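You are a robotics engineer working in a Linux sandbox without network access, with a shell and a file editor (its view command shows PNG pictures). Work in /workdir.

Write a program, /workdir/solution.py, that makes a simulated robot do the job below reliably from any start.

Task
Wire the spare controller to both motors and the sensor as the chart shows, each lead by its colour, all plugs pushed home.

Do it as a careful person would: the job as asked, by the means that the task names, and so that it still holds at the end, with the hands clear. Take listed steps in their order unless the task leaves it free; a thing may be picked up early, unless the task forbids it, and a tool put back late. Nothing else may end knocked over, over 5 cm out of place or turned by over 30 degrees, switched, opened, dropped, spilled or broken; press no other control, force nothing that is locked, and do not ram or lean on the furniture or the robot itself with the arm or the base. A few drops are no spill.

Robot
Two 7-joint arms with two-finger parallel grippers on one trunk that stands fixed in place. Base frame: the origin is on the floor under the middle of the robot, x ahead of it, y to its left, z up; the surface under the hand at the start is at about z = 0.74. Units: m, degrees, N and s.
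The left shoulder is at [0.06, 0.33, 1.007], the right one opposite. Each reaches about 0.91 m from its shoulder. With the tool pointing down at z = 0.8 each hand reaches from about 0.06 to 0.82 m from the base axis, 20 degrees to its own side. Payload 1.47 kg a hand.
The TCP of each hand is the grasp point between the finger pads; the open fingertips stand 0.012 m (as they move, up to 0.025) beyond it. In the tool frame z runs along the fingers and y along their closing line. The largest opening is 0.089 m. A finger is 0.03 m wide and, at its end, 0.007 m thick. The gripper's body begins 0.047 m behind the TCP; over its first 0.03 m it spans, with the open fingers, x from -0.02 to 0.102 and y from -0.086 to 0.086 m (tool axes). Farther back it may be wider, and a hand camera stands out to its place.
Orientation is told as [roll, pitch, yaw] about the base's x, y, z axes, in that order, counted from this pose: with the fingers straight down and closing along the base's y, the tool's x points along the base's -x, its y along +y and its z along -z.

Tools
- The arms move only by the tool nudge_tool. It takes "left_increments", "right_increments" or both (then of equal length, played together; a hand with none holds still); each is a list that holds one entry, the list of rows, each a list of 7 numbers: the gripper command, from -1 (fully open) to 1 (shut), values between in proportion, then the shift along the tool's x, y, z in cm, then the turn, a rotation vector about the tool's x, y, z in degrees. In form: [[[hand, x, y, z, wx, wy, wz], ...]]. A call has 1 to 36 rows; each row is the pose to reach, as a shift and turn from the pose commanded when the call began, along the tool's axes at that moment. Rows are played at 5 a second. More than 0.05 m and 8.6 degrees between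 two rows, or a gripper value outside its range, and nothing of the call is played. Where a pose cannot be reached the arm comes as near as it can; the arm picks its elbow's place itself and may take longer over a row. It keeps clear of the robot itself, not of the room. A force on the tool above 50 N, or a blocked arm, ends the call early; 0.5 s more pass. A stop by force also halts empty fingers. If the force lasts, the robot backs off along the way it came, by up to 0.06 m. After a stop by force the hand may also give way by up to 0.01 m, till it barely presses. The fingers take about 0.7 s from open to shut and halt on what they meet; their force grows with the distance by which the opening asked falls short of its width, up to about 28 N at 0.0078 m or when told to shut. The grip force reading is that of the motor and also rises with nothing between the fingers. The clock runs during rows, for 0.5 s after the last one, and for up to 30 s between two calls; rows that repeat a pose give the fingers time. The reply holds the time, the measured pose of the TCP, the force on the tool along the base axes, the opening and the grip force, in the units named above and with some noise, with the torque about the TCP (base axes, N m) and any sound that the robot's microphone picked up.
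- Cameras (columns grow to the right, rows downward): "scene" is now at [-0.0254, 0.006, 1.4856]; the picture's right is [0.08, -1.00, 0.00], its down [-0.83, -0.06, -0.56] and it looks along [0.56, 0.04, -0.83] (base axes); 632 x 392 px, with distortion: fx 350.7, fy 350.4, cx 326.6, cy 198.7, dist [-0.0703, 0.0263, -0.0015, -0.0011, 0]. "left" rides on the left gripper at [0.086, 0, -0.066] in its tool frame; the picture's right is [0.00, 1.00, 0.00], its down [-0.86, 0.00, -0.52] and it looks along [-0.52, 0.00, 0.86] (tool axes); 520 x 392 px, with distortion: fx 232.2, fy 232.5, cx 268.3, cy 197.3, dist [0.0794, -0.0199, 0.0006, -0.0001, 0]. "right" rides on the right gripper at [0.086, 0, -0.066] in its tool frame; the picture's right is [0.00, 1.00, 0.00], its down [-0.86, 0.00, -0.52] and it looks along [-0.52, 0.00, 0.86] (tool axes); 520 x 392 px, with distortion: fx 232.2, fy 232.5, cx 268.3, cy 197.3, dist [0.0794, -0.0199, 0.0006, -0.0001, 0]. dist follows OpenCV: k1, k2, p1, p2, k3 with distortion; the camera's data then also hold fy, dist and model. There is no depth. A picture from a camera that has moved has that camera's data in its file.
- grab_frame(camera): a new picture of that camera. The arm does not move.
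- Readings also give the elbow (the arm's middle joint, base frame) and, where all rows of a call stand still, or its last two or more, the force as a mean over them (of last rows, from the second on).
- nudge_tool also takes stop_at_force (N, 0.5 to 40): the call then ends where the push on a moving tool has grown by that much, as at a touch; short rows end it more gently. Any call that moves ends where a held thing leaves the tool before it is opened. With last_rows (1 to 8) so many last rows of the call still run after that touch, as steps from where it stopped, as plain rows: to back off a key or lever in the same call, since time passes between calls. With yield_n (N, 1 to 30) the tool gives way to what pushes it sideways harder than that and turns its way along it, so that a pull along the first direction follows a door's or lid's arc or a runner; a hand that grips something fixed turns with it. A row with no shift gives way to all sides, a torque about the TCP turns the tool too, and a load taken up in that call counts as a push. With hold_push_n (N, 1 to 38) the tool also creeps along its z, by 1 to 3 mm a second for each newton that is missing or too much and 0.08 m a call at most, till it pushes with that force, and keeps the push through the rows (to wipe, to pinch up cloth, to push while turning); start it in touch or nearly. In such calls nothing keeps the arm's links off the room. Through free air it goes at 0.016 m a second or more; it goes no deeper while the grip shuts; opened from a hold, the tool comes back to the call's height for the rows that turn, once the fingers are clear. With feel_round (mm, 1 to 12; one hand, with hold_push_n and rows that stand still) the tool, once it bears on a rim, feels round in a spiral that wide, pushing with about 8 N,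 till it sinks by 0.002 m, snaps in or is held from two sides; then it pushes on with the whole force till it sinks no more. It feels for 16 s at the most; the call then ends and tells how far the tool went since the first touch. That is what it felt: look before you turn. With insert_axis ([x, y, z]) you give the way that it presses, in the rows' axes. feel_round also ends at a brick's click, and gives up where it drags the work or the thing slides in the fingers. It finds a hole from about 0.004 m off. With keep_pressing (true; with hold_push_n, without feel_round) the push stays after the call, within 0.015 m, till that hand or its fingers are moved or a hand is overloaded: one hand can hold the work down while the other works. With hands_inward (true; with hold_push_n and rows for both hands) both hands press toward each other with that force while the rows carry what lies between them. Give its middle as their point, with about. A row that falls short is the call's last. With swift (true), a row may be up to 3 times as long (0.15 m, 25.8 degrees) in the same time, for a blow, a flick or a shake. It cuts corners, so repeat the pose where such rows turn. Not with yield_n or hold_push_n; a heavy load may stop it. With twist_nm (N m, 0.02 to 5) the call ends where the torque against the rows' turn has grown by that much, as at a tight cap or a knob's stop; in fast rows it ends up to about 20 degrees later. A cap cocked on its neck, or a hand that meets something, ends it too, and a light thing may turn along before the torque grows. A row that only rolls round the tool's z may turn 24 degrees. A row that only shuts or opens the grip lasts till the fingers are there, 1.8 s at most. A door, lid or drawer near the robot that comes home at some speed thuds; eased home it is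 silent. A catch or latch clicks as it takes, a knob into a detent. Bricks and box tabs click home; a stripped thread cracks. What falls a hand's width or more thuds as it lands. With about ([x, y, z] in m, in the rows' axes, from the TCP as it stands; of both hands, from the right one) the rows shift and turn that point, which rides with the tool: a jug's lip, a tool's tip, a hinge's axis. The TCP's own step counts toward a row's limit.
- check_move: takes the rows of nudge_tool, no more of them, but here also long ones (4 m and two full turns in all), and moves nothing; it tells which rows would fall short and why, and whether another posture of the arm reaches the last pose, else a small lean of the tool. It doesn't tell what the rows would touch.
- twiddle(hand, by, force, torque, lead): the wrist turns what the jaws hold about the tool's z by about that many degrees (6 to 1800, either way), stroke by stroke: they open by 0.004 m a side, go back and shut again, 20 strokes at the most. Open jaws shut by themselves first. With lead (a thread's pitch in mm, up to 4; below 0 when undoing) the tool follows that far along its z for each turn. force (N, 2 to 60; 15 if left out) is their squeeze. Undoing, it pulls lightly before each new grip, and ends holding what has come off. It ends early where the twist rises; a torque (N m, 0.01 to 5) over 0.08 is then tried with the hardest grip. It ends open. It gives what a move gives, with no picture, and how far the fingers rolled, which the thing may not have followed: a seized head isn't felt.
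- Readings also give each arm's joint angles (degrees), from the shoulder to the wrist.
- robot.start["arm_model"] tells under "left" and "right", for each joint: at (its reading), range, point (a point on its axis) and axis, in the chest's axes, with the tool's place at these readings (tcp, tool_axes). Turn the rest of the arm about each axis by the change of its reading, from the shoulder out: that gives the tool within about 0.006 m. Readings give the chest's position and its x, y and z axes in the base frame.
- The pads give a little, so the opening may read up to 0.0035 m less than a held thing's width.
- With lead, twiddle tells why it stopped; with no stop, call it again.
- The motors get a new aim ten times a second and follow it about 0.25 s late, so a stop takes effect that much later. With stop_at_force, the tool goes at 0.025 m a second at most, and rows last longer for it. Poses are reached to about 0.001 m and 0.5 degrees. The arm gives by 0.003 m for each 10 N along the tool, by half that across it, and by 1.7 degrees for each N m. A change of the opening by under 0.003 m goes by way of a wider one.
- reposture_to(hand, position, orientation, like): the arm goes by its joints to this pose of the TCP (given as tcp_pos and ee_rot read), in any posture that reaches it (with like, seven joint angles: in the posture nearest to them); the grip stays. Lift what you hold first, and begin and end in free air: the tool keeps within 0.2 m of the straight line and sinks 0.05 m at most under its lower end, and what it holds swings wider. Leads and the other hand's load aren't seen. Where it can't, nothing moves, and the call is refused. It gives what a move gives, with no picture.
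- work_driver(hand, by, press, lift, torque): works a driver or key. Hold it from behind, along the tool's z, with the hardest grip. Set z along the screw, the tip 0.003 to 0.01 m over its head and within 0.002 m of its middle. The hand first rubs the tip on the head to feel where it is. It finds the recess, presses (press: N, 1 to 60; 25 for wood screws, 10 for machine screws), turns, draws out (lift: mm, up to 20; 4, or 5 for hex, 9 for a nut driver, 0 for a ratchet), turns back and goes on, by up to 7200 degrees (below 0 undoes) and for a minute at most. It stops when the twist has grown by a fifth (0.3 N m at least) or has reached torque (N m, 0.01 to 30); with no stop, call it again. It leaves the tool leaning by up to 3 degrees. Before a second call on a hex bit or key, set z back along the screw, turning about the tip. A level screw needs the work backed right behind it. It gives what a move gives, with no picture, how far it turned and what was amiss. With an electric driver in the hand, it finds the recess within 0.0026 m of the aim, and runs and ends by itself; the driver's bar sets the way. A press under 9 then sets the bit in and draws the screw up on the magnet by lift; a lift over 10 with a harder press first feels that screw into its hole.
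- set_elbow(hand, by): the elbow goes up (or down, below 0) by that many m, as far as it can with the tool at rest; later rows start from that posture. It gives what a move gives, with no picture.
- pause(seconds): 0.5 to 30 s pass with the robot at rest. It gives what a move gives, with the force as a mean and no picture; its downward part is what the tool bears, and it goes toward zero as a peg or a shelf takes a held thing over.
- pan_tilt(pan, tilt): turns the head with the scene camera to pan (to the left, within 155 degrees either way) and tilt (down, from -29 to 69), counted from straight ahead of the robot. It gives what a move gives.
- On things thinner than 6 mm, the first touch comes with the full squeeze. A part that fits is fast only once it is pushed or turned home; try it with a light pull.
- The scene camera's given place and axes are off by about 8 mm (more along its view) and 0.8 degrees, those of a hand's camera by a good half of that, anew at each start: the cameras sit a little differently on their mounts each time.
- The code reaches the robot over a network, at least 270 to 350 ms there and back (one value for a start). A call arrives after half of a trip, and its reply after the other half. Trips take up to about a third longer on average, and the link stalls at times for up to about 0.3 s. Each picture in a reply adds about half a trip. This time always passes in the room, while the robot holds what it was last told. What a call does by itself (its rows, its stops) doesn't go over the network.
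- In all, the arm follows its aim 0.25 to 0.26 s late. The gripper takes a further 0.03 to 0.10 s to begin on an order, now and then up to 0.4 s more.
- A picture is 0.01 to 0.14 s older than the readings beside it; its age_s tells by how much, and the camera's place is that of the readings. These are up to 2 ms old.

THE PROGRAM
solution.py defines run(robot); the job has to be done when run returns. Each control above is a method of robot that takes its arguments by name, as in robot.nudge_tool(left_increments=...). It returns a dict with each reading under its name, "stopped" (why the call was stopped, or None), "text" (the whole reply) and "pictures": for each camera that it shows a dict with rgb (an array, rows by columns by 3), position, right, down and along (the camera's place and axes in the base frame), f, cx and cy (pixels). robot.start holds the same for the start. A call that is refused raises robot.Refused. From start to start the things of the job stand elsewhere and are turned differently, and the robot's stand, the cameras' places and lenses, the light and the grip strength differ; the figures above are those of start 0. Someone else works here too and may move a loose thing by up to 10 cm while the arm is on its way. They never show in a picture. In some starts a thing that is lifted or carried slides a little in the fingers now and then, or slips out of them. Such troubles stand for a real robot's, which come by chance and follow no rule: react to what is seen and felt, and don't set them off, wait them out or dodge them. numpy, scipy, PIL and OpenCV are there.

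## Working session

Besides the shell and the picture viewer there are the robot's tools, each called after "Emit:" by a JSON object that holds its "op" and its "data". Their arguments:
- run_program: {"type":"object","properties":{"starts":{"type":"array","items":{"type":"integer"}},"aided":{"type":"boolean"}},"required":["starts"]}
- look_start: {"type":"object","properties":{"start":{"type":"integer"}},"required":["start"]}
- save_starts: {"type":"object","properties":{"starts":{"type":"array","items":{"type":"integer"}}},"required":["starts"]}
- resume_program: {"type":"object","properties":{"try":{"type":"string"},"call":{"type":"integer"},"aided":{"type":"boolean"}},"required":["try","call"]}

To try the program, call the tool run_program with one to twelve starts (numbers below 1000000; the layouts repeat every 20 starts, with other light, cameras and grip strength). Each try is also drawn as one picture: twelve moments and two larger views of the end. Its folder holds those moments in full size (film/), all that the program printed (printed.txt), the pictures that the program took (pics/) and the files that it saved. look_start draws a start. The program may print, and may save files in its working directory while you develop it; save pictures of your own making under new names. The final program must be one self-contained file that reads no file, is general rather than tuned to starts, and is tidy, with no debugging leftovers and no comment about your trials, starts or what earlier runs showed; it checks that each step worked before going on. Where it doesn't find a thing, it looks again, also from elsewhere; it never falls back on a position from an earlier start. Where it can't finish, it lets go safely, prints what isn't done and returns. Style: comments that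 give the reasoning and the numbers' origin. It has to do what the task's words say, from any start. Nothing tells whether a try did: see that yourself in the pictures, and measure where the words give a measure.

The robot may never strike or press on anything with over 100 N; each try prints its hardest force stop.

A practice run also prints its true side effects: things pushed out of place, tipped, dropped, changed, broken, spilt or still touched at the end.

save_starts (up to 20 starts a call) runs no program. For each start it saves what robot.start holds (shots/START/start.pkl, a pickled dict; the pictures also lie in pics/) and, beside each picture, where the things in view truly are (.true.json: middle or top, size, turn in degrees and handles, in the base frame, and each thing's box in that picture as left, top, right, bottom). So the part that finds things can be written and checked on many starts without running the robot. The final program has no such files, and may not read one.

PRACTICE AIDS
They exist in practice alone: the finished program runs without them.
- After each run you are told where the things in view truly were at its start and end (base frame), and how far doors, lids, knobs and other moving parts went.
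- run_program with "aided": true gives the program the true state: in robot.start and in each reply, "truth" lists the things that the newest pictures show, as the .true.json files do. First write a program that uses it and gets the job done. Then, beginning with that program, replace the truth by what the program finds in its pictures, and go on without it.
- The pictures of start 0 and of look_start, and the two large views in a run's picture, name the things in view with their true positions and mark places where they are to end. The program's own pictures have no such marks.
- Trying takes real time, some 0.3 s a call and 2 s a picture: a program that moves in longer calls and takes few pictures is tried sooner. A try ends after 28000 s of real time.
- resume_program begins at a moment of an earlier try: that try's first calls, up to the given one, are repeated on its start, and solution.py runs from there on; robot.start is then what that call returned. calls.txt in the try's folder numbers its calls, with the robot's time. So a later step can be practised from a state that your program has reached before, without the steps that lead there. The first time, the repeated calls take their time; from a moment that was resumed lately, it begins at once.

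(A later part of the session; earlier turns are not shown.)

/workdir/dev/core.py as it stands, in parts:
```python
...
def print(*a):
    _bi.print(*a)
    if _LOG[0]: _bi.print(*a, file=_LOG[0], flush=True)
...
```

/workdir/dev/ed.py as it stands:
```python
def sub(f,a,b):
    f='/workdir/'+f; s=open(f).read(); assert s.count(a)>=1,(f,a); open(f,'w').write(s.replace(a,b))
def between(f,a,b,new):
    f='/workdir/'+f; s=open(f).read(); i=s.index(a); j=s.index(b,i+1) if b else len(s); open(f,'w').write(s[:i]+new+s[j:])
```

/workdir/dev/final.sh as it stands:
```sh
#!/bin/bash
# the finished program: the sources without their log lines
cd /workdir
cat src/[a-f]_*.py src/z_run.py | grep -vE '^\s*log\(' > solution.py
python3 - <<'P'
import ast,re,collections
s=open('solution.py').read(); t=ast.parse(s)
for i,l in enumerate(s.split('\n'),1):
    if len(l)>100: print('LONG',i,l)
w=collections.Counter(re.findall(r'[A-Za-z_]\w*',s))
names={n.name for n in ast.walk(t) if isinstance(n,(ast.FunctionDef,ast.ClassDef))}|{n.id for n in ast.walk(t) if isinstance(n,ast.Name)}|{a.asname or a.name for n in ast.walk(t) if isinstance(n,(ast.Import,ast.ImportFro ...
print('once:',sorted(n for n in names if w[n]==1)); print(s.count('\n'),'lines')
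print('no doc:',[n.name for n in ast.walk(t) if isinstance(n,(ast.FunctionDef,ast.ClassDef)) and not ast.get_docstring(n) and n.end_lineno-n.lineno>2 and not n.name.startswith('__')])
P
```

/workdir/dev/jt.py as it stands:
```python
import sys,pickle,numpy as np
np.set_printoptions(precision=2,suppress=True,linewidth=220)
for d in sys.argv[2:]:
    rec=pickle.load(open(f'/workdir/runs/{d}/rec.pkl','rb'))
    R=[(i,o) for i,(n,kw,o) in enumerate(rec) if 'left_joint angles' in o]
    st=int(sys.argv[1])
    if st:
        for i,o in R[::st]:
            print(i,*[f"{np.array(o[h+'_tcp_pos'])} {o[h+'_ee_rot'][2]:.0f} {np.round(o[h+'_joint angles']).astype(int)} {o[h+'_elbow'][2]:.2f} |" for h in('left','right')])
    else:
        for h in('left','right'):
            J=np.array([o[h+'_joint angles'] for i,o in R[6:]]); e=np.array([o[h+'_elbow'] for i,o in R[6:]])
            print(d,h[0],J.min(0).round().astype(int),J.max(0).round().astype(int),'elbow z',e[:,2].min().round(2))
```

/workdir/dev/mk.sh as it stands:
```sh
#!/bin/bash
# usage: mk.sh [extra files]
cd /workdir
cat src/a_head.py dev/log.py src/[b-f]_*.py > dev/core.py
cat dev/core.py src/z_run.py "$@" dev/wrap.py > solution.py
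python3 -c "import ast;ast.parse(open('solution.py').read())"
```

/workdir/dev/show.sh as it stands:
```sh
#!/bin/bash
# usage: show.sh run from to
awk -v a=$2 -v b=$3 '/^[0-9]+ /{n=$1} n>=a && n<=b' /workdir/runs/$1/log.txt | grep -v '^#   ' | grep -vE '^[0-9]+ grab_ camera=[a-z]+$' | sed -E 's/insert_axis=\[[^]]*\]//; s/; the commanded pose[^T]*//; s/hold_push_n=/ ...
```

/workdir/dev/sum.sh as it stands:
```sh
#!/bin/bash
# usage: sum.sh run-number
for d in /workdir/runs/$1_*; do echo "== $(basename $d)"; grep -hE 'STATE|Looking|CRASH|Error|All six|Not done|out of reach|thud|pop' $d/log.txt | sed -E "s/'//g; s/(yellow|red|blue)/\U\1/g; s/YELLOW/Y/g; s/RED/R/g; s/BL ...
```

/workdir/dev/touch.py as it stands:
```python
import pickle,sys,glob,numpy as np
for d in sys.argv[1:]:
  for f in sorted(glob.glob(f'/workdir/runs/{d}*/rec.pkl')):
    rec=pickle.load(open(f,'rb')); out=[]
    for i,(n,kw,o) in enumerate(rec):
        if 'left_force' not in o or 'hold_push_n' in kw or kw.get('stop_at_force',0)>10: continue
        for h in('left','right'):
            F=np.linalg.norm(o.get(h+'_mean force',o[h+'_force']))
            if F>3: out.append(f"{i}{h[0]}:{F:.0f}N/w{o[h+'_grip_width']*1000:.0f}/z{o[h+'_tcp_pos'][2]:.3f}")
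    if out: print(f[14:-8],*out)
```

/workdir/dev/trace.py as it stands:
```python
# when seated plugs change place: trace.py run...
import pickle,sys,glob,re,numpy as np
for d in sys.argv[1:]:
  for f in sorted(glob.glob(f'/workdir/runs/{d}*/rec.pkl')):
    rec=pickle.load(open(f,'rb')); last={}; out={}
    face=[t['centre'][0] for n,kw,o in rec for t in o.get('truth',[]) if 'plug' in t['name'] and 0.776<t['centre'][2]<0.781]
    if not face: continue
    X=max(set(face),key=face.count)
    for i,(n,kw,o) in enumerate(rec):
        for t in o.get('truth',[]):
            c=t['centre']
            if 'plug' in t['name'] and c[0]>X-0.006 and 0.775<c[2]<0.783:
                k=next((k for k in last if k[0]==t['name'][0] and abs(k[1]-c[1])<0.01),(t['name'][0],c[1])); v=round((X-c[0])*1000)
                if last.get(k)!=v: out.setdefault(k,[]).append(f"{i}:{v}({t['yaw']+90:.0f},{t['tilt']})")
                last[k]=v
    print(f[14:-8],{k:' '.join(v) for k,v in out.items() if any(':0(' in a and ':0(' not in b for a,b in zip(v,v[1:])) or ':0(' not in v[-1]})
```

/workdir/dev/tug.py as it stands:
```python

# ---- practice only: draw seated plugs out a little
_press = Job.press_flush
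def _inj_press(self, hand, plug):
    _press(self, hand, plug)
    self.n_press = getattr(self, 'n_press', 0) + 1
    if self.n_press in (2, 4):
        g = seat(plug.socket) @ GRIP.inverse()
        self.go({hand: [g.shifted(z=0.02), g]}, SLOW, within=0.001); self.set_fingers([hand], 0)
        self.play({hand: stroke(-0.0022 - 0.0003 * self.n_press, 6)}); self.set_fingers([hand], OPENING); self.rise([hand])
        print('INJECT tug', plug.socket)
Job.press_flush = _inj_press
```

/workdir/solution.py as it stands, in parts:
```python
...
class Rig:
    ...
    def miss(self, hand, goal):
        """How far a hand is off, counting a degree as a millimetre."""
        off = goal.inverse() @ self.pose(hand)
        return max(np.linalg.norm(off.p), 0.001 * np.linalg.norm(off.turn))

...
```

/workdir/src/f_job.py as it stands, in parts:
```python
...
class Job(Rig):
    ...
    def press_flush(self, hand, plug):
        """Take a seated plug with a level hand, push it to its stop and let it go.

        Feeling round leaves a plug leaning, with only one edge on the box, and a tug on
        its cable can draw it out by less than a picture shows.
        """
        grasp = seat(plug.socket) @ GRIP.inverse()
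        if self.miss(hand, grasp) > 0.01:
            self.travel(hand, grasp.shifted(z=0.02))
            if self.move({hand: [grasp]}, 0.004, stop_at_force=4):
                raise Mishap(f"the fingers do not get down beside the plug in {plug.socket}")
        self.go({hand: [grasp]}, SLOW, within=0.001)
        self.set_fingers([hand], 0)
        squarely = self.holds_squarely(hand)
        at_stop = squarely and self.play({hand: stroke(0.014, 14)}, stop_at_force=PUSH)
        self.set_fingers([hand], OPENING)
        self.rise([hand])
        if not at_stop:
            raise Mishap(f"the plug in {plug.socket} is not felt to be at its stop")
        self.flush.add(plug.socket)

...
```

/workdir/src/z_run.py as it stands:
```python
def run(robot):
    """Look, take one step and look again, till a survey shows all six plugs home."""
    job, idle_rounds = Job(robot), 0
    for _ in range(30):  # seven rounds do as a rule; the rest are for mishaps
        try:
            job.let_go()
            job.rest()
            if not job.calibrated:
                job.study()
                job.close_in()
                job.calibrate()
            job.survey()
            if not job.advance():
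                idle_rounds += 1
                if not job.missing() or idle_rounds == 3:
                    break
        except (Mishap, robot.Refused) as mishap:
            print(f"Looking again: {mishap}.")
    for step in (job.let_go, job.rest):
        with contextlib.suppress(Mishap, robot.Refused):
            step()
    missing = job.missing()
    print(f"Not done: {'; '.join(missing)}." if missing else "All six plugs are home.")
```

Emit:
{"op": "run_program", "data": {"starts": [33,35,36], "aided": true}}

```text
start 33: the program ran to its end; ended at 708 s after 359 calls; force stops 0; side effects: none; picture: runs/024_start33/film.png
truly, at the start (base frame, m): yellow lead middle [0.328, -0.113, 0.744]; yellow plug middle [0.425, -0.073, 0.747], turned -104.0 degrees; yellow plug middle [0.4, -0.19, 0.746], turned -102.0 degrees; red lead middle [0.387, -0.054, 0.744]; red plug middle [0.424, 0.043, 0.747], turned -57.0 degrees; red plug middle [0.494, -0.056, 0.746], turned -56.0 degrees; blue lead middle [0.392, 0.051, 0.743]; blue plug middle [0.481, 0.107, 0.746], turned -92.0 degrees; blue plug middle [0.477, -0.013, 0.746], turned -92.0 degrees
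truly, at the end (base frame, m): yellow lead middle [0.468, 0.047, 0.77]; yellow plug middle [0.548, 0.135, 0.778], turned -89.0 degrees; yellow plug middle [0.548, -0.039, 0.779], turned -90.0 degrees; red lead middle [0.473, -0.061, 0.769]; red plug middle [0.548, 0.037, 0.778], turned -89.0 degrees; red plug middle [0.548, -0.16, 0.778], turned -90.0 degrees; blue lead middle [0.467, -0.159, 0.766]; blue plug middle [0.548, -0.077, 0.778], turned -89.0 degrees; blue plug middle [0.548, -0.24, 0.778], turned -90.0 degrees; ballast block middle [0.562, 0.45, 0.755], turned -93.0 degrees; ballast block middle [0.562, 0.515, 0.755], turned -86.0 degrees; blue thumb nut middle [0.567, 0.385, 0.747], turned -90.0 degrees; counterweight disc middle [0.652, 0.453, 0.744], turned -90.0 degrees; counterweight disc middle [0.652, 0.381, 0.744], turned -90.0 degrees; counterweight disc middle [0.652, 0.525, 0.744], turned -90.0 degrees; contest ball middle [0.747, 0.425, 0.77], turned 90.0 degrees
INJECT drop right red row 1/5 [-0.069 -0.035  0.014] 2 call 71
Looking again: a held thing left the tool.
INJECT drop left red row 5/15 [-0.166  0.112  0.071] 2 call 105
Looking again: a held thing left the tool.
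INJECT drop left red row 3/5 [-0.148  0.078  0.029] 1 call 129
Looking again: a held thing left the tool.
INJECT tug port 4
INJECT slide -0.0031 CATCH
INJECT tug port 1
All six plugs are home.
real time 580

start 35: the program ran to its end; ended at 706 s after 364 calls; force stops 0; side effects: none; picture: runs/024_start35/film.png
truly, at the start (base frame, m): yellow lead middle [0.328, -0.159, 0.744]; yellow plug middle [0.376, -0.065, 0.747], turned -62.0 degrees; yellow plug middle [0.432, -0.171, 0.746], turned -62.0 degrees; red lead middle [0.38, 0.161, 0.743]; red plug middle [0.47, 0.215, 0.746], turned -94.0 degrees; red plug middle [0.462, 0.095, 0.746], turned -94.0 degrees; blue lead middle [0.346, -0.041, 0.743]; blue plug middle [0.44, 0.006, 0.746], turned -98.0 degrees; blue plug middle [0.423, -0.112, 0.746], turned -98.0 degrees
truly, at the end (base frame, m): yellow lead middle [0.418, 0.048, 0.771]; yellow plug middle [0.498, 0.135, 0.779], turned -90.0 degrees; yellow plug middle [0.498, -0.039, 0.778], turned -90.0 degrees; red lead middle [0.423, -0.061, 0.769]; red plug middle [0.498, 0.037, 0.778], turned -90.0 degrees; red plug middle [0.498, -0.16, 0.778], turned -90.0 degrees; blue lead middle [0.418, -0.158, 0.765]; blue plug middle [0.498, -0.077, 0.778], turned -90.0 degrees; blue plug middle [0.498, -0.24, 0.778], turned -90.0 degrees; ballast block middle [0.512, 0.45, 0.755], turned -93.0 degrees; ballast block middle [0.512, 0.515, 0.755], turned -86.0 degrees; blue thumb nut middle [0.517, 0.385, 0.747], turned -90.0 degrees; counterweight disc middle [0.602, 0.453, 0.744], turned -90.0 degrees; counterweight disc middle [0.602, 0.381, 0.744], turned -90.0 degrees; counterweight disc middle [0.602, 0.525, 0.744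], turned -90.0 degrees; contest ball middle [0.697, 0.425, 0.77], turned 90.0 degrees
INJECT drop left yellow row 1/8 [-0.136 -0.042  0.035] 1 call 37
Looking again: a held thing left the tool.
INJECT drop right yellow row 1/15 [-0.079 -0.147  0.037] 2 call 67
Looking again: a held thing left the tool.
INJECT drop left yellow row 3/14 [-0.159  0.032  0.069] 2 call 106
Looking again: a held thing left the tool.
INJECT tug SENSOR
INJECT slide -0.0003 port 1
INJECT tug port 1
INJECT slide 0.0004 WINCH
INJECT slide 0.0008 port 3
All six plugs are home.
real time 554

start 36: the program ran to its end; ended at 743 s after 364 calls; force stops 0; side effects: none; picture: runs/024_start36/film.png
truly, at the start (base frame, m): yellow lead middle [0.282, -0.115, 0.743]; yellow plug middle [0.367, -0.052, 0.746], turned -88.0 degrees; yellow plug middle [0.371, -0.172, 0.746], turned -88.0 degrees; red lead middle [0.281, 0.127, 0.743]; red plug middle [0.375, 0.175, 0.746], turned -97.0 degrees; red plug middle [0.36, 0.056, 0.747], turned -97.0 degrees; blue lead middle [0.363, 0.097, 0.743]; blue plug middle [0.463, 0.13, 0.746], turned -106.0 degrees; blue plug middle [0.429, 0.015, 0.746], turned -106.0 degrees; wiring chart middle [0.768, 0.073, 0.873], turned -80.0 degrees
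truly, at the end (base frame, m): yellow lead middle [0.419, 0.148, 0.764]; yellow plug middle [0.498, 0.235, 0.778], turned -90.0 degrees; yellow plug middle [0.498, 0.061, 0.778], turned -90.0 degrees; red lead middle [0.424, 0.039, 0.766]; red plug middle [0.498, 0.137, 0.778], turned -89.0 degrees; red plug middle [0.498, -0.06, 0.778], turned -90.0 degrees; blue lead middle [0.417, -0.059, 0.767]; blue plug middle [0.498, 0.023, 0.778], turned -89.0 degrees; blue plug middle [0.498, -0.14, 0.778], turned -90.0 degrees; blue thumb nut middle [0.517, 0.485, 0.747], turned -90.0 degrees; ballast block middle [0.512, 0.55, 0.755], turned -93.0 degrees; counterweight disc middle [0.602, 0.481, 0.744], turned -90.0 degrees; ballast block middle [0.512, 0.615, 0.755], turned -86.0 degrees; counterweight disc middle [0.602, 0.553, 0.744], turned -90.0 degrees; contest ball middle [0.697, 0.525, 0.77], turned 90.0 degrees; counterweight disc middle [0.602, 0.625, 0.744], turned -90.0 degrees
INJECT drop right red row 12/12 [-0.17  -0.08   0.014] 2 call 45
Looking again: a held thing left the tool.
INJECT tug port 1
INJECT drop left yellow row 9/12 [-0.145 -0.106  0.07 ] 1 call 149
Looking again: a held thing left the tool.
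INJECT drop left yellow row 8/9 [-0.139 -0.086  0.07 ] 1 call 168
Looking again: a held thing left the tool.
INJECT tug port 3
All six plugs are home.
real time 624
```

```bash
cd /workdir && python3 dev/trace.py 024; python3 dev/touch.py 024
```

```text
024_start33 {}
024_start35 {}
024_start36 {}
024_start33 213l:5N/w13/z0.797 264l:7N/w13/z0.797
024_start35 204r:4N/w13/z0.798 265l:10N/w13/z0.797
024_start36 131l:7N/w13/z0.798 272r:9N/w13/z0.798
```

```bash
cd /workdir && sed -i 's/in (2, 4)/in (1, 2, 3, 4)/; s/-0.0022 - 0.0003 \* self.n_press/-0.0034 - 0.0007 * self.n_press/' dev/tug.py && bash dev/mk.sh dev/tug.py
```

```text
(no output)
```

Emit:
{"op": "run_program", "data": {"starts": [30,38], "aided": true}}

```text
start 30: the program ran to its end; ended at 557 s after 294 calls; force stops 0; side effects: none; picture: runs/025_start30/film.png
truly, at the start (base frame, m): yellow lead middle [0.277, -0.169, 0.743]; yellow plug middle [0.364, -0.11, 0.746], turned -90.0 degrees; yellow plug middle [0.364, -0.23, 0.746], turned -90.0 degrees; red lead middle [0.281, 0.19, 0.743]; red plug middle [0.385, 0.204, 0.746], turned -117.0 degrees; red plug middle [0.331, 0.097, 0.746], turned -117.0 degrees; blue lead middle [0.298, -0.02, 0.743]; blue plug middle [0.379, 0.046, 0.746], turned -85.0 degrees; blue plug middle [0.389, -0.073, 0.746], turned -85.0 degrees; blue thumb nut middle [0.467, 0.435, 0.747], turned -90.0 degrees; wiring chart middle [0.727, -0.047, 0.873], turned -79.0 degrees; counterweight disc middle [0.552, 0.431, 0.744], turned -90.0 degrees; ballast block middle [0.462, 0.5, 0.755], turned -93.0 degrees
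truly, at the end (base frame, m): yellow lead middle [0.368, 0.099, 0.768]; yellow plug middle [0.448, 0.185, 0.778], turned -90.0 degrees; yellow plug middle [0.448, 0.011, 0.778], turned -90.0 degrees; red lead middle [0.374, -0.011, 0.767]; red plug middle [0.448, 0.087, 0.778], turned -90.0 degrees; red plug middle [0.448, -0.11, 0.778], turned -90.0 degrees; blue lead middle [0.367, -0.108, 0.769]; blue plug middle [0.448, -0.027, 0.779], turned -90.0 degrees; blue plug middle [0.448, -0.19, 0.778], turned -90.0 degrees; ballast block middle [0.462, 0.5, 0.755], turned -93.0 degrees; blue thumb nut middle [0.467, 0.435, 0.747], turned -90.0 degrees; ballast block middle [0.462, 0.565, 0.755], turned -86.0 degrees; counterweight disc middle [0.552, 0.431, 0.744], turned -90.0 degrees; counterweight disc middle [0.552, 0.503, 0.744], turned -90.0 degrees; contest ball middle [0.647, 0.475, 0.77], turned 90.0 degrees; counterweight disc middle [0.552, 0.575, 0.744], turned -90.0 degrees
INJECT tug CATCH
INJECT tug port 1
INJECT tug WINCH
INJECT tug port 3
All six plugs are home.
real time 434

start 38: the program ran to its end; ended at 512 s after 264 calls; force stops 0; side effects: none; picture: runs/025_start38/film.png
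truly, at the start (base frame, m): yellow lead middle [0.321, -0.234, 0.743]; yellow plug middle [0.382, -0.148, 0.746], turned -70.0 degrees; yellow plug middle [0.423, -0.26, 0.746], turned -70.0 degrees; red lead middle [0.34, 0.16, 0.743]; red plug middle [0.435, 0.205, 0.746], turned -100.0 degrees; red plug middle [0.415, 0.086, 0.746], turned -100.0 degrees; blue lead middle [0.334, -0.063, 0.743]; blue plug middle [0.391, 0.025, 0.746], turned -68.0 degrees; blue plug middle [0.437, -0.087, 0.746], turned -68.0 degrees
truly, at the end (base frame, m): yellow lead middle [0.418, 0.048, 0.769]; yellow plug middle [0.498, 0.135, 0.778], turned -90.0 degrees; yellow plug middle [0.498, -0.039, 0.779], turned -90.0 degrees; red lead middle [0.423, -0.061, 0.768]; red plug middle [0.498, 0.037, 0.778], turned -90.0 degrees; red plug middle [0.498, -0.16, 0.778], turned -90.0 degrees; blue lead middle [0.417, -0.158, 0.769]; blue plug middle [0.498, -0.077, 0.778], turned -90.0 degrees; blue plug middle [0.498, -0.24, 0.778], turned -90.0 degrees; ballast block middle [0.512, 0.45, 0.755], turned -93.0 degrees; ballast block middle [0.512, 0.515, 0.755], turned -86.0 degrees; blue thumb nut middle [0.517, 0.385, 0.747], turned -90.0 degrees; counterweight disc middle [0.602, 0.453, 0.744], turned -90.0 degrees; counterweight disc middle [0.602, 0.525, 0.744], turned -90.0 degrees; counterweight disc middle [0.602, 0.381, 0.744], turned -90.0 degrees; contest ball middle [0.697, 0.425, 0.77], turned 90.0 degrees
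INJECT tug CATCH
INJECT tug port 1
INJECT tug WINCH
INJECT tug port 3
All six plugs are home.
real time 390
```

```bash
cd /workdir && python3 dev/trace.py 025; bash dev/sum.sh 025
```

```text
025_start30 {('y', 0.185): '170:0(0,88) 183:2(0,90) 287:0(0,89)', ('y', 0.011): '188:0(0,92) 200:1(-1,91) 273:0(-1,91)'}
025_start38 {('y', 0.135): '141:0(0,87) 153:1(0,89) 257:0(0,89)', ('y', -0.039): '159:0(0,86) 172:1(1,87) 240:0(0,88)'}
== 025_start30
# STATE {R: [B], Y: [R, B], B: [Y]}
# STATE {R: [], Y: [R, B], B: [Y, B]}
# STATE {Y: [B], B: [Y, B]}
# STATE {Y: [], B: [Y]}
# STATE {B: []}
# STATE {}
# STATE {}
All six plugs are home.
== 025_start38
# STATE {R: [B], Y: [R, B], B: [Y]}
# STATE {R: [], Y: [R], B: [Y]}
# STATE {Y: [], B: [Y]}
# STATE {B: []}
# STATE {}
# STATE {}
All six plugs are home.
```

```bash
cd /workdir && python3 - <<'E'
import sys; sys.path.insert(0,'dev')
from ed import *
sub('src/f_job.py','''        if self.miss(hand, grasp) > 0.01:
''','''        if self.miss(hand, grasp) > 0.01:  # else the open fingers are still round it
''')
E
bash dev/final.sh; cp solution.py final_v2.py; grep -nE "INJECT|_say|pickle|^\s*log\(" solution.py
```

```text
once: ['Exception', '__call__', '__matmul__', 'classmethod', 'enumerate', 'filter', 'map', 'super', 'tuple']
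1478 lines
no doc: ['project', 'scores', 'misses', 'cover', 'tail', 'set_fingers', 'numbers', 'fits', 'cost']
```

Emit:
{"op": "run_program", "data": {"starts": [2001,3003,4007,5008,6009,7011,8012,9014,10017,11019]}}

```text
start 2001: the program ran to its end; ended at 459 s after 242 calls; force stops 0; side effects: none; picture: runs/026_start2001/film.png
truly, at the start (base frame, m): yellow lead middle [0.266, -0.01, 0.744]; yellow plug middle [0.371, -0.005, 0.746], turned -122.0 degrees; yellow plug middle [0.308, -0.106, 0.746], turned -120.0 degrees; red lead middle [0.291, 0.205, 0.743]; red plug middle [0.396, 0.214, 0.746], turned -120.0 degrees; red plug middle [0.336, 0.109, 0.746], turned -120.0 degrees; blue lead middle [0.27, 0.002, 0.743]; blue plug middle [0.352, 0.066, 0.746], turned -87.0 degrees; blue plug middle [0.361, -0.054, 0.746], turned -87.0 degrees; wiring chart middle [0.712, 0.063, 0.873], turned -87.0 degrees; blue thumb nut middle [0.467, 0.435, 0.747], turned -90.0 degrees; counterweight disc middle [0.552, 0.431, 0.744], turned -90.0 degrees; ballast block middle [0.462, 0.5, 0.755], turned -93.0 degrees
truly, at the end (base frame, m): yellow lead middle [0.368, 0.098, 0.771]; yellow plug middle [0.448, 0.185, 0.778], turned -90.0 degrees; yellow plug middle [0.448, 0.011, 0.779], turned -90.0 degrees; red lead middle [0.373, -0.011, 0.77]; red plug middle [0.448, 0.087, 0.778], turned -90.0 degrees; red plug middle [0.448, -0.11, 0.778], turned -90.0 degrees; blue lead middle [0.367, -0.108, 0.767]; blue plug middle [0.448, -0.027, 0.779], turned -90.0 degrees; blue plug middle [0.448, -0.19, 0.778], turned -90.0 degrees; ballast block middle [0.462, 0.5, 0.755], turned -93.0 degrees; blue thumb nut middle [0.467,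 0.435, 0.747], turned -90.0 degrees; ballast block middle [0.462, 0.565, 0.755], turned -86.0 degrees; counterweight disc middle [0.552, 0.431, 0.744], turned -90.0 degrees; counterweight disc middle [0.552, 0.503, 0.744], turned -90.0 degrees; contest ball middle [0.647, 0.475, 0.77], turned 90.0 degrees; counterweight disc middle [0.552, 0.575, 0.744], turned -90.0 degrees
All six plugs are home.

start 3003: the program ran to its end; ended at 527 s after 272 calls; force stops 0; side effects: none; picture: runs/026_start3003/film.png
truly, at the start (base frame, m): yellow lead middle [0.311, -0.181, 0.743]; yellow plug middle [0.374, -0.096, 0.746], turned -71.0 degrees; yellow plug middle [0.412, -0.21, 0.746], turned -71.0 degrees; red lead middle [0.261, 0.134, 0.743]; red plug middle [0.322, 0.22, 0.746], turned -70.0 degrees; red plug middle [0.363, 0.108, 0.746], turned -70.0 degrees; blue lead middle [0.289, -0.005, 0.743]; blue plug middle [0.371, 0.061, 0.746], turned -86.0 degrees; blue plug middle [0.38, -0.058, 0.746], turned -86.0 degrees; wiring chart middle [0.748, 0.034, 0.873], turned -108.0 degrees; blue thumb nut middle [0.467, 0.435, 0.747], turned -90.0 degrees; counterweight disc middle [0.552, 0.431, 0.744], turned -90.0 degrees
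truly, at the end (base frame, m): yellow lead middle [0.368, 0.098, 0.77]; yellow plug middle [0.448, 0.185, 0.778], turned -90.0 degrees; yellow plug middle [0.448, 0.011, 0.779], turned -90.0 degrees; red lead middle [0.373, -0.011, 0.77]; red plug middle [0.448, 0.087, 0.778], turned -90.0 degrees; red plug middle [0.448, -0.11, 0.778], turned -90.0 degrees; blue lead middle [0.368, -0.108, 0.766]; blue plug middle [0.448, -0.027, 0.778], turned -90.0 degrees; blue plug middle [0.448, -0.19, 0.778], turned -90.0 degrees; ballast block middle [0.462, 0.5, 0.755], turned -93.0 degrees; blue thumb nut middle [0.467, 0.435, 0.747], turned -90.0 degrees; ballast block middle [0.462, 0.565, 0.755], turned -86.0 degrees; counterweight disc middle [0.552, 0.431, 0.744], turned -90.0 degrees; counterweight disc middle [0.552, 0.503, 0.744], turned -90.0 degrees; contest ball middle [0.647, 0.475, 0.77], turned 90.0 degrees; counterweight disc middle [0.552, 0.575, 0.744], turned -90.0 degrees
All six plugs are home.

start 4007: the program ran to its end; ended at 482 s after 242 calls; force stops 0; side effects: none; picture: runs/026_start4007/film.png
truly, at the start (base frame, m): yellow lead middle [0.351, -0.054, 0.743]; yellow plug middle [0.456, -0.05, 0.746], turned -122.0 degrees; yellow plug middle [0.392, -0.151, 0.746], turned -122.0 degrees; red lead middle [0.416, 0.263, 0.743]; red plug middle [0.518, 0.29, 0.746], turned -110.0 degrees; red plug middle [0.477, 0.177, 0.746], turned -110.0 degrees; blue lead middle [0.383, 0.081, 0.743]; blue plug middle [0.478, 0.126, 0.746], turned -99.0 degrees; blue plug middle [0.459, 0.008, 0.746], turned -99.0 degrees; blue thumb nut middle [0.567, 0.485, 0.747], turned -90.0 degrees
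truly, at the end (base frame, m): yellow lead middle [0.468, 0.148, 0.77]; yellow plug middle [0.548, 0.235, 0.779], turned -90.0 degrees; yellow plug middle [0.548, 0.061, 0.779], turned -90.0 degrees; red lead middle [0.474, 0.039, 0.765]; red plug middle [0.548, 0.137, 0.777], turned -90.0 degrees; red plug middle [0.548, -0.06, 0.778], turned -90.0 degrees; blue lead middle [0.467, -0.058, 0.766]; blue plug middle [0.548, 0.023, 0.778], turned -90.0 degrees; blue plug middle [0.548, -0.14, 0.778], turned -90.0 degrees; blue thumb nut middle [0.567, 0.485, 0.747], turned -90.0 degrees; ballast block middle [0.562, 0.55, 0.755], turned -93.0 degrees; ballast block middle [0.562, 0.615, 0.755], turned -86.0 degrees; counterweight disc middle [0.652, 0.481, 0.744], turned -90.0 degrees; counterweight disc middle [0.652, 0.553, 0.744], turned -90.0 degrees; counterweight disc middle [0.652, 0.625, 0.744], turned -90.0 degrees; contest ball middle [0.747, 0.525, 0.77], turned 90.0 degrees
All six plugs are home.

start 5008: the program ran to its end; ended at 455 s after 237 calls; force stops 0; side effects: none; picture: runs/026_start5008/film.png
truly, at the start (base frame, m): yellow lead middle [0.301, -0.149, 0.743]; yellow plug middle [0.351, -0.056, 0.746], turned -63.0 degrees; yellow plug middle [0.405, -0.163, 0.746], turned -63.0 degrees; red lead middle [0.295, 0.285, 0.743]; red plug middle [0.388, 0.336, 0.746], turned -96.0 degrees; red plug middle [0.375, 0.217, 0.746], turned -96.0 degrees; blue lead middle [0.295, 0.077, 0.743]; blue plug middle [0.359, 0.161, 0.746], turned -72.0 degrees; blue plug middle [0.395, 0.047, 0.746], turned -72.0 degrees; wiring chart middle [0.742, 0.087, 0.873], turned -86.0 degrees; blue thumb nut middle [0.467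, 0.535, 0.747], turned -90.0 degrees
truly, at the end (base frame, m): yellow lead middle [0.368, 0.198, 0.77]; yellow plug middle [0.448, 0.285, 0.778], turned -90.0 degrees; yellow plug middle [0.448, 0.111, 0.778], turned -90.0 degrees; red lead middle [0.373, 0.089, 0.768]; red plug middle [0.448, 0.187, 0.779], turned -90.0 degrees; red plug middle [0.448, -0.01, 0.778], turned -90.0 degrees; blue lead middle [0.367, -0.008, 0.768]; blue plug middle [0.448, 0.073, 0.779], turned -90.0 degrees; blue plug middle [0.448, -0.09, 0.778], turned -90.0 degrees; blue thumb nut middle [0.467, 0.535, 0.747], turned -90.0 degrees; ballast block middle [0.462, 0.6, 0.755], turned -93.0 degrees; counterweight disc middle [0.552, 0.531, 0.744], turned -90.0 degrees; counterweight disc middle [0.552, 0.603, 0.744], turned -90.0 degrees; contest ball middle [0.647, 0.575, 0.77], turned 90.0 degrees; ballast block middle [0.462, 0.665, 0.755], turned -86.0 degrees; ball ring middle [0.647, 0.575, 0.744], turned 90.0 degrees
All six plugs are home.

start 6009: the program ran to its end; ended at 663 s after 335 calls; force stops 0; side effects: none; picture: runs/026_start6009/film.png
truly, at the start (base frame, m): yellow lead middle [0.256, -0.223, 0.743]; yellow plug middle [0.361, -0.213, 0.746], turned -120.0 degrees; yellow plug middle [0.302, -0.318, 0.746], turned -120.0 degrees; red lead middle [0.219, -0.099, 0.743]; red plug middle [0.266, -0.005, 0.746], turned -61.0 degrees; red plug middle [0.324, -0.11, 0.747], turned -61.0 degrees; blue lead middle [0.322, -0.085, 0.743]; blue plug middle [0.407, -0.024, 0.746], turned -89.0 degrees; blue plug middle [0.409, -0.144, 0.746], turned -89.0 degrees; wiring chart middle [0.69, -0.201, 0.873], turned -98.0 degrees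; blue thumb nut middle [0.467, 0.335, 0.747], turned -90.0 degrees
truly, at the end (base frame, m): yellow lead middle [0.369, -0.002, 0.768]; yellow plug middle [0.448, 0.085, 0.778], turned -90.0 degrees; yellow plug middle [0.448, -0.089, 0.778], turned -90.0 degrees; red lead middle [0.374, -0.112, 0.765]; red plug middle [0.448, -0.013, 0.778], turned -90.0 degrees; red plug middle [0.448, -0.21, 0.778], turned -90.0 degrees; blue lead middle [0.367, -0.209, 0.767]; blue plug middle [0.448, -0.127, 0.778], turned -90.0 degrees; blue plug middle [0.448, -0.29, 0.779], turned -90.0 degrees; ballast block middle [0.462, 0.465, 0.755], turned -86.0 degrees; ballast block middle [0.462, 0.4, 0.755], turned -93.0 degrees; counterweight disc middle [0.552, 0.475, 0.744], turned -90.0 degrees; blue thumb nut middle [0.467, 0.335, 0.747], turned -90.0 degrees; counterweight disc middle [0.552, 0.403, 0.744], turned -90.0 degrees; counterweight disc middle [0.552, 0.331, 0.744], turned -90.0 degrees; contest ball middle [0.647, 0.375, 0.77], turned 90.0 degrees
Looking again: the left hand does not reach its place.
All six plugs are home.

start 7011: the program ran to its end; ended at 539 s after 265 calls; force stops 0; side effects: none; picture: runs/026_start7011/film.png
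truly, at the start (base frame, m): yellow lead middle [0.322, -0.119, 0.743]; yellow plug middle [0.427, -0.11, 0.746], turned -120.0 degrees; yellow plug middle [0.367, -0.214, 0.746], turned -120.0 degrees; red lead middle [0.369, 0.122, 0.744]; red plug middle [0.395, 0.224, 0.746], turned -51.0 degrees; red plug middle [0.478, 0.125, 0.746], turned -54.0 degrees; blue lead middle [0.362, 0.109, 0.743]; blue plug middle [0.456, 0.156, 0.746], turned -98.0 degrees; blue plug middle [0.439, 0.038, 0.746], turned -97.0 degrees; blue thumb nut middle [0.517, 0.435, 0.747], turned -90.0 degrees; counterweight disc middle [0.602, 0.431, 0.744], turned -90.0 degrees; ballast block middle [0.512, 0.5, 0.755], turned -93.0 degrees; wiring chart middle [0.793, 0.001, 0.873], turned -88.0 degrees
truly, at the end (base frame, m): yellow lead middle [0.42, 0.098, 0.764]; yellow plug middle [0.498, 0.185, 0.778], turned -90.0 degrees; yellow plug middle [0.498, 0.011, 0.778], turned -90.0 degrees; red lead middle [0.424, -0.011, 0.767]; red plug middle [0.498, 0.087, 0.779], turned -90.0 degrees; red plug middle [0.498, -0.11, 0.778], turned -90.0 degrees; blue lead middle [0.417, -0.109, 0.768]; blue plug middle [0.498, -0.027, 0.778], turned -90.0 degrees; blue plug middle [0.498, -0.19, 0.778], turned -90.0 degrees; ballast block middle [0.512, 0.5, 0.755], turned -93.0 degrees; blue thumb nut middle [0.517, 0.435, 0.747], turned -90.0 degrees; ballast block middle [0.512, 0.565, 0.755], turned -86.0 degrees; counterweight disc middle [0.602, 0.431, 0.744], turned -90.0 degrees; counterweight disc middle [0.602, 0.503, 0.744], turned -90.0 degrees; counterweight disc middle [0.602, 0.575, 0.744], turned -90.0 degrees; contest ball middle [0.697, 0.475, 0.77], turned 90.0 degrees
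All six plugs are home.

start 8012: the program ran to its end; ended at 493 s after 253 calls; force stops 0; side effects: none; picture: runs/026_start8012/film.png
truly, at the start (base frame, m): yellow lead middle [0.296, -0.138, 0.744]; yellow plug middle [0.355, -0.051, 0.747], turned -68.0 degrees; yellow plug middle [0.398, -0.164, 0.746], turned -70.0 degrees; red lead middle [0.307, 0.151, 0.743]; red plug middle [0.397, 0.205, 0.746], turned -94.0 degrees; red plug middle [0.389, 0.085, 0.746], turned -94.0 degrees; blue lead middle [0.325, -0.043, 0.743]; blue plug middle [0.41, 0.017, 0.746], turned -90.0 degrees; blue plug middle [0.412, -0.103, 0.746], turned -89.0 degrees; wiring chart middle [0.713, -0.101, 0.873], turned -86.0 degrees
truly, at the end (base frame, m): yellow lead middle [0.368, 0.048, 0.769]; yellow plug middle [0.448, 0.135, 0.778], turned -90.0 degrees; yellow plug middle [0.448, -0.039, 0.778], turned -90.0 degrees; red lead middle [0.373, -0.061, 0.768]; red plug middle [0.448, 0.037, 0.778], turned -90.0 degrees; red plug middle [0.448, -0.16, 0.778], turned -90.0 degrees; blue lead middle [0.368, -0.158, 0.765]; blue plug middle [0.448, -0.077, 0.778], turned -90.0 degrees; blue plug middle [0.448, -0.24, 0.778], turned -90.0 degrees; ballast block middle [0.462, 0.45, 0.755], turned -93.0 degrees; ballast block middle [0.462, 0.515, 0.755], turned -86.0 degrees; blue thumb nut middle [0.467, 0.385, 0.747], turned -90.0 degrees; counterweight disc middle [0.552, 0.453, 0.744], turned -90.0 degrees; counterweight disc middle [0.552, 0.381, 0.744], turned -90.0 degrees; counterweight disc middle [0.552, 0.525, 0.744], turned -90.0 degrees; contest ball middle [0.647, 0.425, 0.77], turned 90.0 degrees
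All six plugs are home.

start 9014: the program ran to its end; ended at 519 s after 262 calls; force stops 0; side effects: none; picture: runs/026_start9014/film.png
truly, at the start (base frame, m): yellow lead middle [0.312, -0.183, 0.743]; yellow plug middle [0.381, -0.104, 0.746], turned -76.0 degrees; yellow plug middle [0.41, -0.221, 0.746], turned -76.0 degrees; red lead middle [0.249, 0.114, 0.743]; red plug middle [0.296, 0.208, 0.746], turned -61.0 degrees; red plug middle [0.354, 0.103, 0.746], turned -61.0 degrees; blue lead middle [0.314, -0.008, 0.743]; blue plug middle [0.4, 0.053, 0.746], turned -89.0 degrees; blue plug middle [0.402, -0.067, 0.746], turned -89.0 degrees; wiring chart middle [0.709, -0.01, 0.873], turned -83.0 degrees; blue thumb nut middle [0.467, 0.435, 0.747], turned -90.0 degrees; counterweight disc middle [0.552, 0.431, 0.744], turned -90.0 degrees; ballast block middle [0.462, 0.5, 0.755], turned -93.0 degrees
truly, at the end (base frame, m): yellow lead middle [0.368, 0.098, 0.77]; yellow plug middle [0.448, 0.185, 0.778], turned -90.0 degrees; yellow plug middle [0.448, 0.011, 0.779], turned -90.0 degrees; red lead middle [0.373, -0.011, 0.769]; red plug middle [0.448, 0.087, 0.778], turned -90.0 degrees; red plug middle [0.448, -0.11, 0.778], turned -90.0 degrees; blue lead middle [0.368, -0.109, 0.766]; blue plug middle [0.448, -0.027, 0.778], turned -90.0 degrees; blue plug middle [0.448, -0.19, 0.778], turned -90.0 degrees; ballast block middle [0.462, 0.5, 0.755], turned -93.0 degrees; blue thumb nut middle [0.467, 0.435, 0.747], turned -90.0 degrees; ballast block middle [0.462, 0.565, 0.755], turned -86.0 degrees; counterweight disc middle [0.552, 0.431, 0.744], turned -90.0 degrees; counterweight disc middle [0.552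, 0.503, 0.744], turned -90.0 degrees; contest ball middle [0.647, 0.475, 0.77], turned 90.0 degrees; counterweight disc middle [0.552, 0.575, 0.744], turned -90.0 degrees
All six plugs are home.

start 10017: the program ran to its end; ended at 445 s after 242 calls; force stops 0; side effects: none; picture: runs/026_start10017/film.png
truly, at the start (base frame, m): yellow lead middle [0.309, -0.197, 0.743]; yellow plug middle [0.397, -0.139, 0.746], turned -92.0 degrees; yellow plug middle [0.394, -0.259, 0.746], turned -91.0 degrees; red lead middle [0.281, 0.228, 0.743]; red plug middle [0.385, 0.242, 0.746], turned -117.0 degrees; red plug middle [0.33, 0.135, 0.746], turned -117.0 degrees; blue lead middle [0.297, -0.031, 0.743]; blue plug middle [0.345, 0.062, 0.746], turned -62.0 degrees; blue plug middle [0.401, -0.044, 0.746], turned -62.0 degrees; blue thumb nut middle [0.467, 0.435, 0.747], turned -90.0 degrees; wiring chart middle [0.74, 0.021, 0.873], turned -74.0 degrees; counterweight disc middle [0.552, 0.431, 0.744], turned -90.0 degrees; ballast block middle [0.462, 0.5, 0.755], turned -93.0 degrees; counterweight disc middle [0.552, 0.503, 0.744], turned -90.0 degrees; contest ball middle [0.647, 0.475, 0.77], turned 90.0 degrees
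truly, at the end (base frame, m): yellow lead middle [0.368, 0.097, 0.768]; yellow plug middle [0.448, 0.185, 0.778], turned -90.0 degrees; yellow plug middle [0.448, 0.011, 0.778], turned -89.0 degrees; red lead middle [0.373, -0.012, 0.768]; red plug middle [0.448, 0.087, 0.778], turned -89.0 degrees; red plug middle [0.448, -0.11, 0.779], turned -90.0 degrees; blue lead middle [0.367, -0.109, 0.769]; blue plug middle [0.448, -0.027, 0.778], turned -90.0 degrees; blue plug middle [0.448, -0.19, 0.779], turned -90.0 degrees; ballast block middle [0.462, 0.5, 0.755], turned -93.0 degrees; blue thumb nut middle [0.467, 0.435, 0.747], turned -90.0 degrees; ballast block middle [0.462, 0.565, 0.755], turned -86.0 degrees; counterweight disc middle [0.552, 0.431, 0.744], turned -90.0 degrees; counterweight disc middle [0.552, 0.503, 0.744], turned -90.0 degrees; contest ball middle [0.647, 0.475, 0.77], turned 90.0 degrees; counterweight disc middle [0.552, 0.575, 0.744], turned -90.0 degrees
All six plugs are home.

start 11019: the program ran to its end; ended at 448 s after 239 calls; force stops 0; side effects: none; picture: runs/026_start11019/film.png
truly, at the start (base frame, m): yellow lead middle [0.414, -0.194, 0.743]; yellow plug middle [0.494, -0.125, 0.746], turned -84.0 degrees; yellow plug middle [0.506, -0.245, 0.746], turned -84.0 degrees; red lead middle [0.347, 0.177, 0.743]; red plug middle [0.451, 0.197, 0.746], turned -114.0 degrees; red plug middle [0.402, 0.087, 0.746], turned -114.0 degrees; blue lead middle [0.406, -0.021, 0.743]; blue plug middle [0.489, 0.044, 0.746], turned -87.0 degrees; blue plug middle [0.496, -0.076, 0.746], turned -87.0 degrees
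truly, at the end (base frame, m): yellow lead middle [0.468, 0.098, 0.769]; yellow plug middle [0.548, 0.185, 0.779], turned -90.0 degrees; yellow plug middle [0.548, 0.011, 0.778], turned -90.0 degrees; red lead middle [0.474, -0.01, 0.767]; red plug middle [0.548, 0.087, 0.778], turned -90.0 degrees; red plug middle [0.548, -0.11, 0.778], turned -91.0 degrees; blue lead middle [0.467, -0.108, 0.769]; blue plug middle [0.548, -0.027, 0.779], turned -90.0 degrees; blue plug middle [0.548, -0.19, 0.778], turned -90.0 degrees; ballast block middle [0.562, 0.5, 0.755], turned -93.0 degrees; blue thumb nut middle [0.567, 0.435, 0.747], turned -90.0 degrees; ballast block middle [0.562, 0.565, 0.755], turned -86.0 degrees; counterweight disc middle [0.652, 0.431, 0.744], turned -90.0 degrees; counterweight disc middle [0.652, 0.503, 0.744], turned -90.0 degrees; counterweight disc middle [0.652, 0.575, 0.744], turned -90.0 degrees; contest ball middle [0.747, 0.475, 0.77], turned 90.0 degrees
All six plugs are home.
```

```bash
cd /workdir && bash dev/mk.sh
```

```text
(no output)
```

Emit:
{"op": "run_program", "data": {"starts": [6009], "aided": true}}

```text
start 6009: the program ran to its end; ended at 604 s after 313 calls; force stops 0; side effects: none; picture: runs/027_start6009/film.png
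truly, at the start (base frame, m): yellow lead middle [0.256, -0.223, 0.743]; yellow plug middle [0.361, -0.213, 0.746], turned -120.0 degrees; yellow plug middle [0.302, -0.318, 0.746], turned -120.0 degrees; red lead middle [0.219, -0.099, 0.743]; red plug middle [0.266, -0.005, 0.746], turned -61.0 degrees; red plug middle [0.324, -0.11, 0.747], turned -61.0 degrees; blue lead middle [0.322, -0.085, 0.743]; blue plug middle [0.407, -0.024, 0.746], turned -89.0 degrees; blue plug middle [0.409, -0.144, 0.746], turned -89.0 degrees; wiring chart middle [0.69, -0.201, 0.873], turned -98.0 degrees; blue thumb nut middle [0.467, 0.335, 0.747], turned -90.0 degrees
truly, at the end (base frame, m): yellow lead middle [0.368, -0.003, 0.768]; yellow plug middle [0.448, 0.085, 0.778], turned -89.0 degrees; yellow plug middle [0.448, -0.089, 0.778], turned -89.0 degrees; red lead middle [0.373, -0.112, 0.768]; red plug middle [0.448, -0.013, 0.778], turned -89.0 degrees; red plug middle [0.448, -0.21, 0.779], turned -90.0 degrees; blue lead middle [0.367, -0.209, 0.769]; blue plug middle [0.448, -0.127, 0.778], turned -89.0 degrees; blue plug middle [0.448, -0.29, 0.778], turned -90.0 degrees; ballast block middle [0.462, 0.465, 0.755], turned -86.0 degrees; ballast block middle [0.462, 0.4, 0.755], turned -93.0 degrees; blue thumb nut middle [0.467, 0.335, 0.747], turned -90.0 degrees; counterweight disc middle [0.552, 0.475, 0.744], turned -90.0 degrees; counterweight disc middle [0.552, 0.403, 0.744], turned -90.0 degrees; counterweight disc middle [0.552, 0.331, 0.744], turned -90.0 degrees; contest ball middle [0.647, 0.375, 0.77], turned 90.0 degrees
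All six plugs are home.
real time 582
```

```bash
cd /workdir && cp final_v2.py solution.py; bash dev/sum.sh 027; n=$(awk '/^[0-9]+ /{n=$1} /Looking again/{print n; exit}' runs/027_start6009/log.txt); [ -n "$n" ] && bash dev/show.sh 027_start6009 $((n-6)) $((n+1)) 230 | grep -v '^#'
```

```text
== 027_start6009
# STATE {R: [B, R], Y: [B, R], B: [R, Y]}
# STATE {R: [B], Y: [B], B: [Y]}
# STATE {R: [], Y: [B], B: [Y, B]}
# STATE {Y: [B], B: [Y, B]}
# STATE {Y: [], B: [Y]}
# STATE {B: []}
# STATE {}
# STATE {}
All six plugs are home.
```

```bash
cd /workdir && for r in 026 027; do awk '{c=substr($4,1,1); if(c=="r"&&p!="r") printf "\n%s:",$1; printf "%s",c; p=c}' runs/${r}_start6009/calls.txt; echo; echo; done; python3 dev/jt.py 0 027_start6009 | tail -6 | cut -c1-200
```

```text
n
2:rrgnggnggnggnggnggnggnggnngnngnngnnngnngnngnnnnnn
51:rnggnngnngnngnnngnngnngnnnnnn
80:rrnggnngnnngnngnngnngnngnngnnngnnnnnnnnnnngnngnnnnnnnnnnnggnngnngnngnnsgnngnngnnnnnnnn
166:rrnggnngnngnngnnnsgngnngnngnnnngnnnnnnnngnngnnnnnnnnn
219:rnggnngngnngnnnnnnnnnn
241:rnggnngnngnngnnngnngnngnngnnnngnnnnnnnngnngnnnnnnnnn
293:rnggnnnnnnnnnnnnnnnnnnnnnnnnnnnnnnnnn
330:rrnggn

n
2:rrgnggnggnggnggnggnggnggnngnngnngnnngnngnngnnnnnn
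51:rnggnngnngnngnnngnngnnnnngnnnnnn
83:rrnggnngnngnngnngnngnngnngnngnnnnnnnngnngnnnnnnnnnnggnngnngnngnnsgnngnnnnngnnnnnn
164:rnggnngnngnngnnnsgngnngnngnngnnnnnnnnngnngnnnnnnnnnnnn
218:rnggnngngnngnngngnngnngnngnnnnnnnnnnngnnngnnnnnnnnnnggnnnnnnnnnnnnnnnnnnnnnnnnnnnnnnnnnnnnn
309:rnggn

027_start6009 l [-116  -59    2   57  -47   14 -175] [ 39  56 148 170  43 100 -72] elbow z 1.12
027_start6009 r [-154  -28   58  108  -92   14 -176] [-33  99 144 174  31 107 -83] elbow z 0.96
```

```bash
cd /workdir && cmp final_v2.py solution.py && echo same; sed -n '228,241p' runs/026_start6009/calls.txt | paste -sd'|'; cat > solution.py <<'E'
def run(robot):
    s = robot.start
    for k in ('left_tcp_pos', 'left_ee_rot', 'left_joint angles', 'left_elbow', 'left_force', 'left_grip_width', 'right_tcp_pos'):
        print(k, s.get(k))
    print([l for l in s.get('text', '').split('\n') if not l.startswith(('left_', 'right_', 'chest', 'head'))])
    raise SystemError('probe only')
E
```

```text
same
228 436.9 s nudge_tool|229 438.5 s nudge_tool|230 438.8 s grab_frame|231 440.8 s nudge_tool|232 443.4 s nudge_tool|233 455.1 s nudge_tool|234 456.2 s nudge_tool|235 464.2 s nudge_tool|236 470.2 s nudge_tool|237 473.5 s nudge_tool|238 475.1 s nudge_tool|239 477.1 s nudge_tool|240 482.3 s nudge_tool|241 485.6 s reposture_to
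```

Emit:
{"op": "resume_program", "data": {"try": "026_start6009", "call": 232, "aided": true}}

```text
start 6009: the program crashed; ended at 444 s after 0 calls; force stops 0; side effects: rig blue lead a is still touched; picture: runs/028_start6009/film.png
truly, at the start (base frame, m): yellow lead middle [0.256, -0.223, 0.743]; yellow plug middle [0.361, -0.213, 0.746], turned -120.0 degrees; yellow plug middle [0.302, -0.318, 0.746], turned -120.0 degrees; red lead middle [0.219, -0.099, 0.743]; red plug middle [0.266, -0.005, 0.746], turned -61.0 degrees; red plug middle [0.324, -0.11, 0.747], turned -61.0 degrees; blue lead middle [0.322, -0.085, 0.743]; blue plug middle [0.407, -0.024, 0.746], turned -89.0 degrees; blue plug middle [0.409, -0.144, 0.746], turned -89.0 degrees; wiring chart middle [0.69, -0.201, 0.873], turned -98.0 degrees; blue thumb nut middle [0.467, 0.335, 0.747], turned -90.0 degrees
truly, at the end (base frame, m): yellow lead middle [0.368, -0.003, 0.769]; yellow plug middle [0.448, 0.085, 0.778], turned -90.0 degrees; red plug middle [0.448, -0.21, 0.778], turned -90.0 degrees; blue lead middle [0.197, -0.243, 0.753]; blue plug middle [0.279, -0.145, 0.777], turned -68.0 degrees; blue plug middle [0.27, -0.343, 0.746], turned -111.0 degrees; wiring chart middle [0.69, -0.201, 0.873], turned -98.0 degrees
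left_tcp_pos [0.2718, -0.1484, 0.7978]
left_ee_rot [0.4, -0.1, 22.7]
left_joint angles [-60.9, -42.1, 120.5, 112.4, 45.7, 53.6, -121.3]
left_elbow [-0.0063, 0.1184, 1.2064]
left_force [0.2, -0.1, 0.5]
left_grip_width 0.0132
right_tcp_pos [0.3798, -0.6133, 0.9417]
['time_s: 443.4', "right joints allow a turn about the tool's z of: [360.0, -20.0]"]
Traceback (most recent call last):
  File "solution.py", line 6, in run
    raise SystemError('probe only')
SystemError: probe only
```

```bash
cd /workdir && cp final_v2.py solution.py; bash dev/show.sh 027_start6009 222 236 200 | grep -v '^#'
```

```text
222 t=435.9 R[0.3834 -0.2182 0.9391][0.1 0.2 -19.7]F[0.1 0.0 -0.4]w0.024 
223 t=438.1 L[0.3001 0.0514 0.8421][0.0 14.6 15.1]F[-0.1 0.0 0.3]w0.024 
225 t=440.8 L[0.2821 0.0458 0.7913][0.0 -0.1 14.4]F[-0.6 0.0 -0.1]w0.024 
227 sf4 t=444.2 L[0.2835 0.0469 0.766][0.0 -0.1 15.0]F[-1.0 -0.3 0.3]w0.024 
228 t=446.0 L[0.2834 0.0469 0.7661][0.0 0.0 15.0]F[-0.19 -0.02 -0.09]w0.0132 T:b[0.292 0.049 0.747]/14/90
229 grab_ camera=left T:b[0.292 0.049 0.747]/15/90
230 t=448.4 L[0.2837 0.0457 0.7976][0.0 0.0 15.0]F[-0.4 0.3 0.2]w0.0132 T:b[0.292 0.048 0.778]/15/90 b[0.29 -0.13 0.746]/-15/90
231 t=450.4 R[0.2985 -0.1327 0.8412][-0.1 13.9 -14.4]F[0.1 -1.2 0.3]w0.024 
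233 t=452.9 R[0.2816 -0.1297 0.7918][-0.1 -0.1 -14.4]F[1.3 -1.0 0.9]w0.024 
235 sf4 t=456.4 R[0.2831 -0.13 0.7678][-0.1 0.0 -14.4]F[0.6 0.0 -0.6]w0.024 
236 t=458.0 R[0.2831 -0.13 0.7679][-0.1 -0.1 -14.4]F[-0.11 -0.16 0.13]w0.0131 T:b[0.29 -0.131 0.747]/-15/90
```

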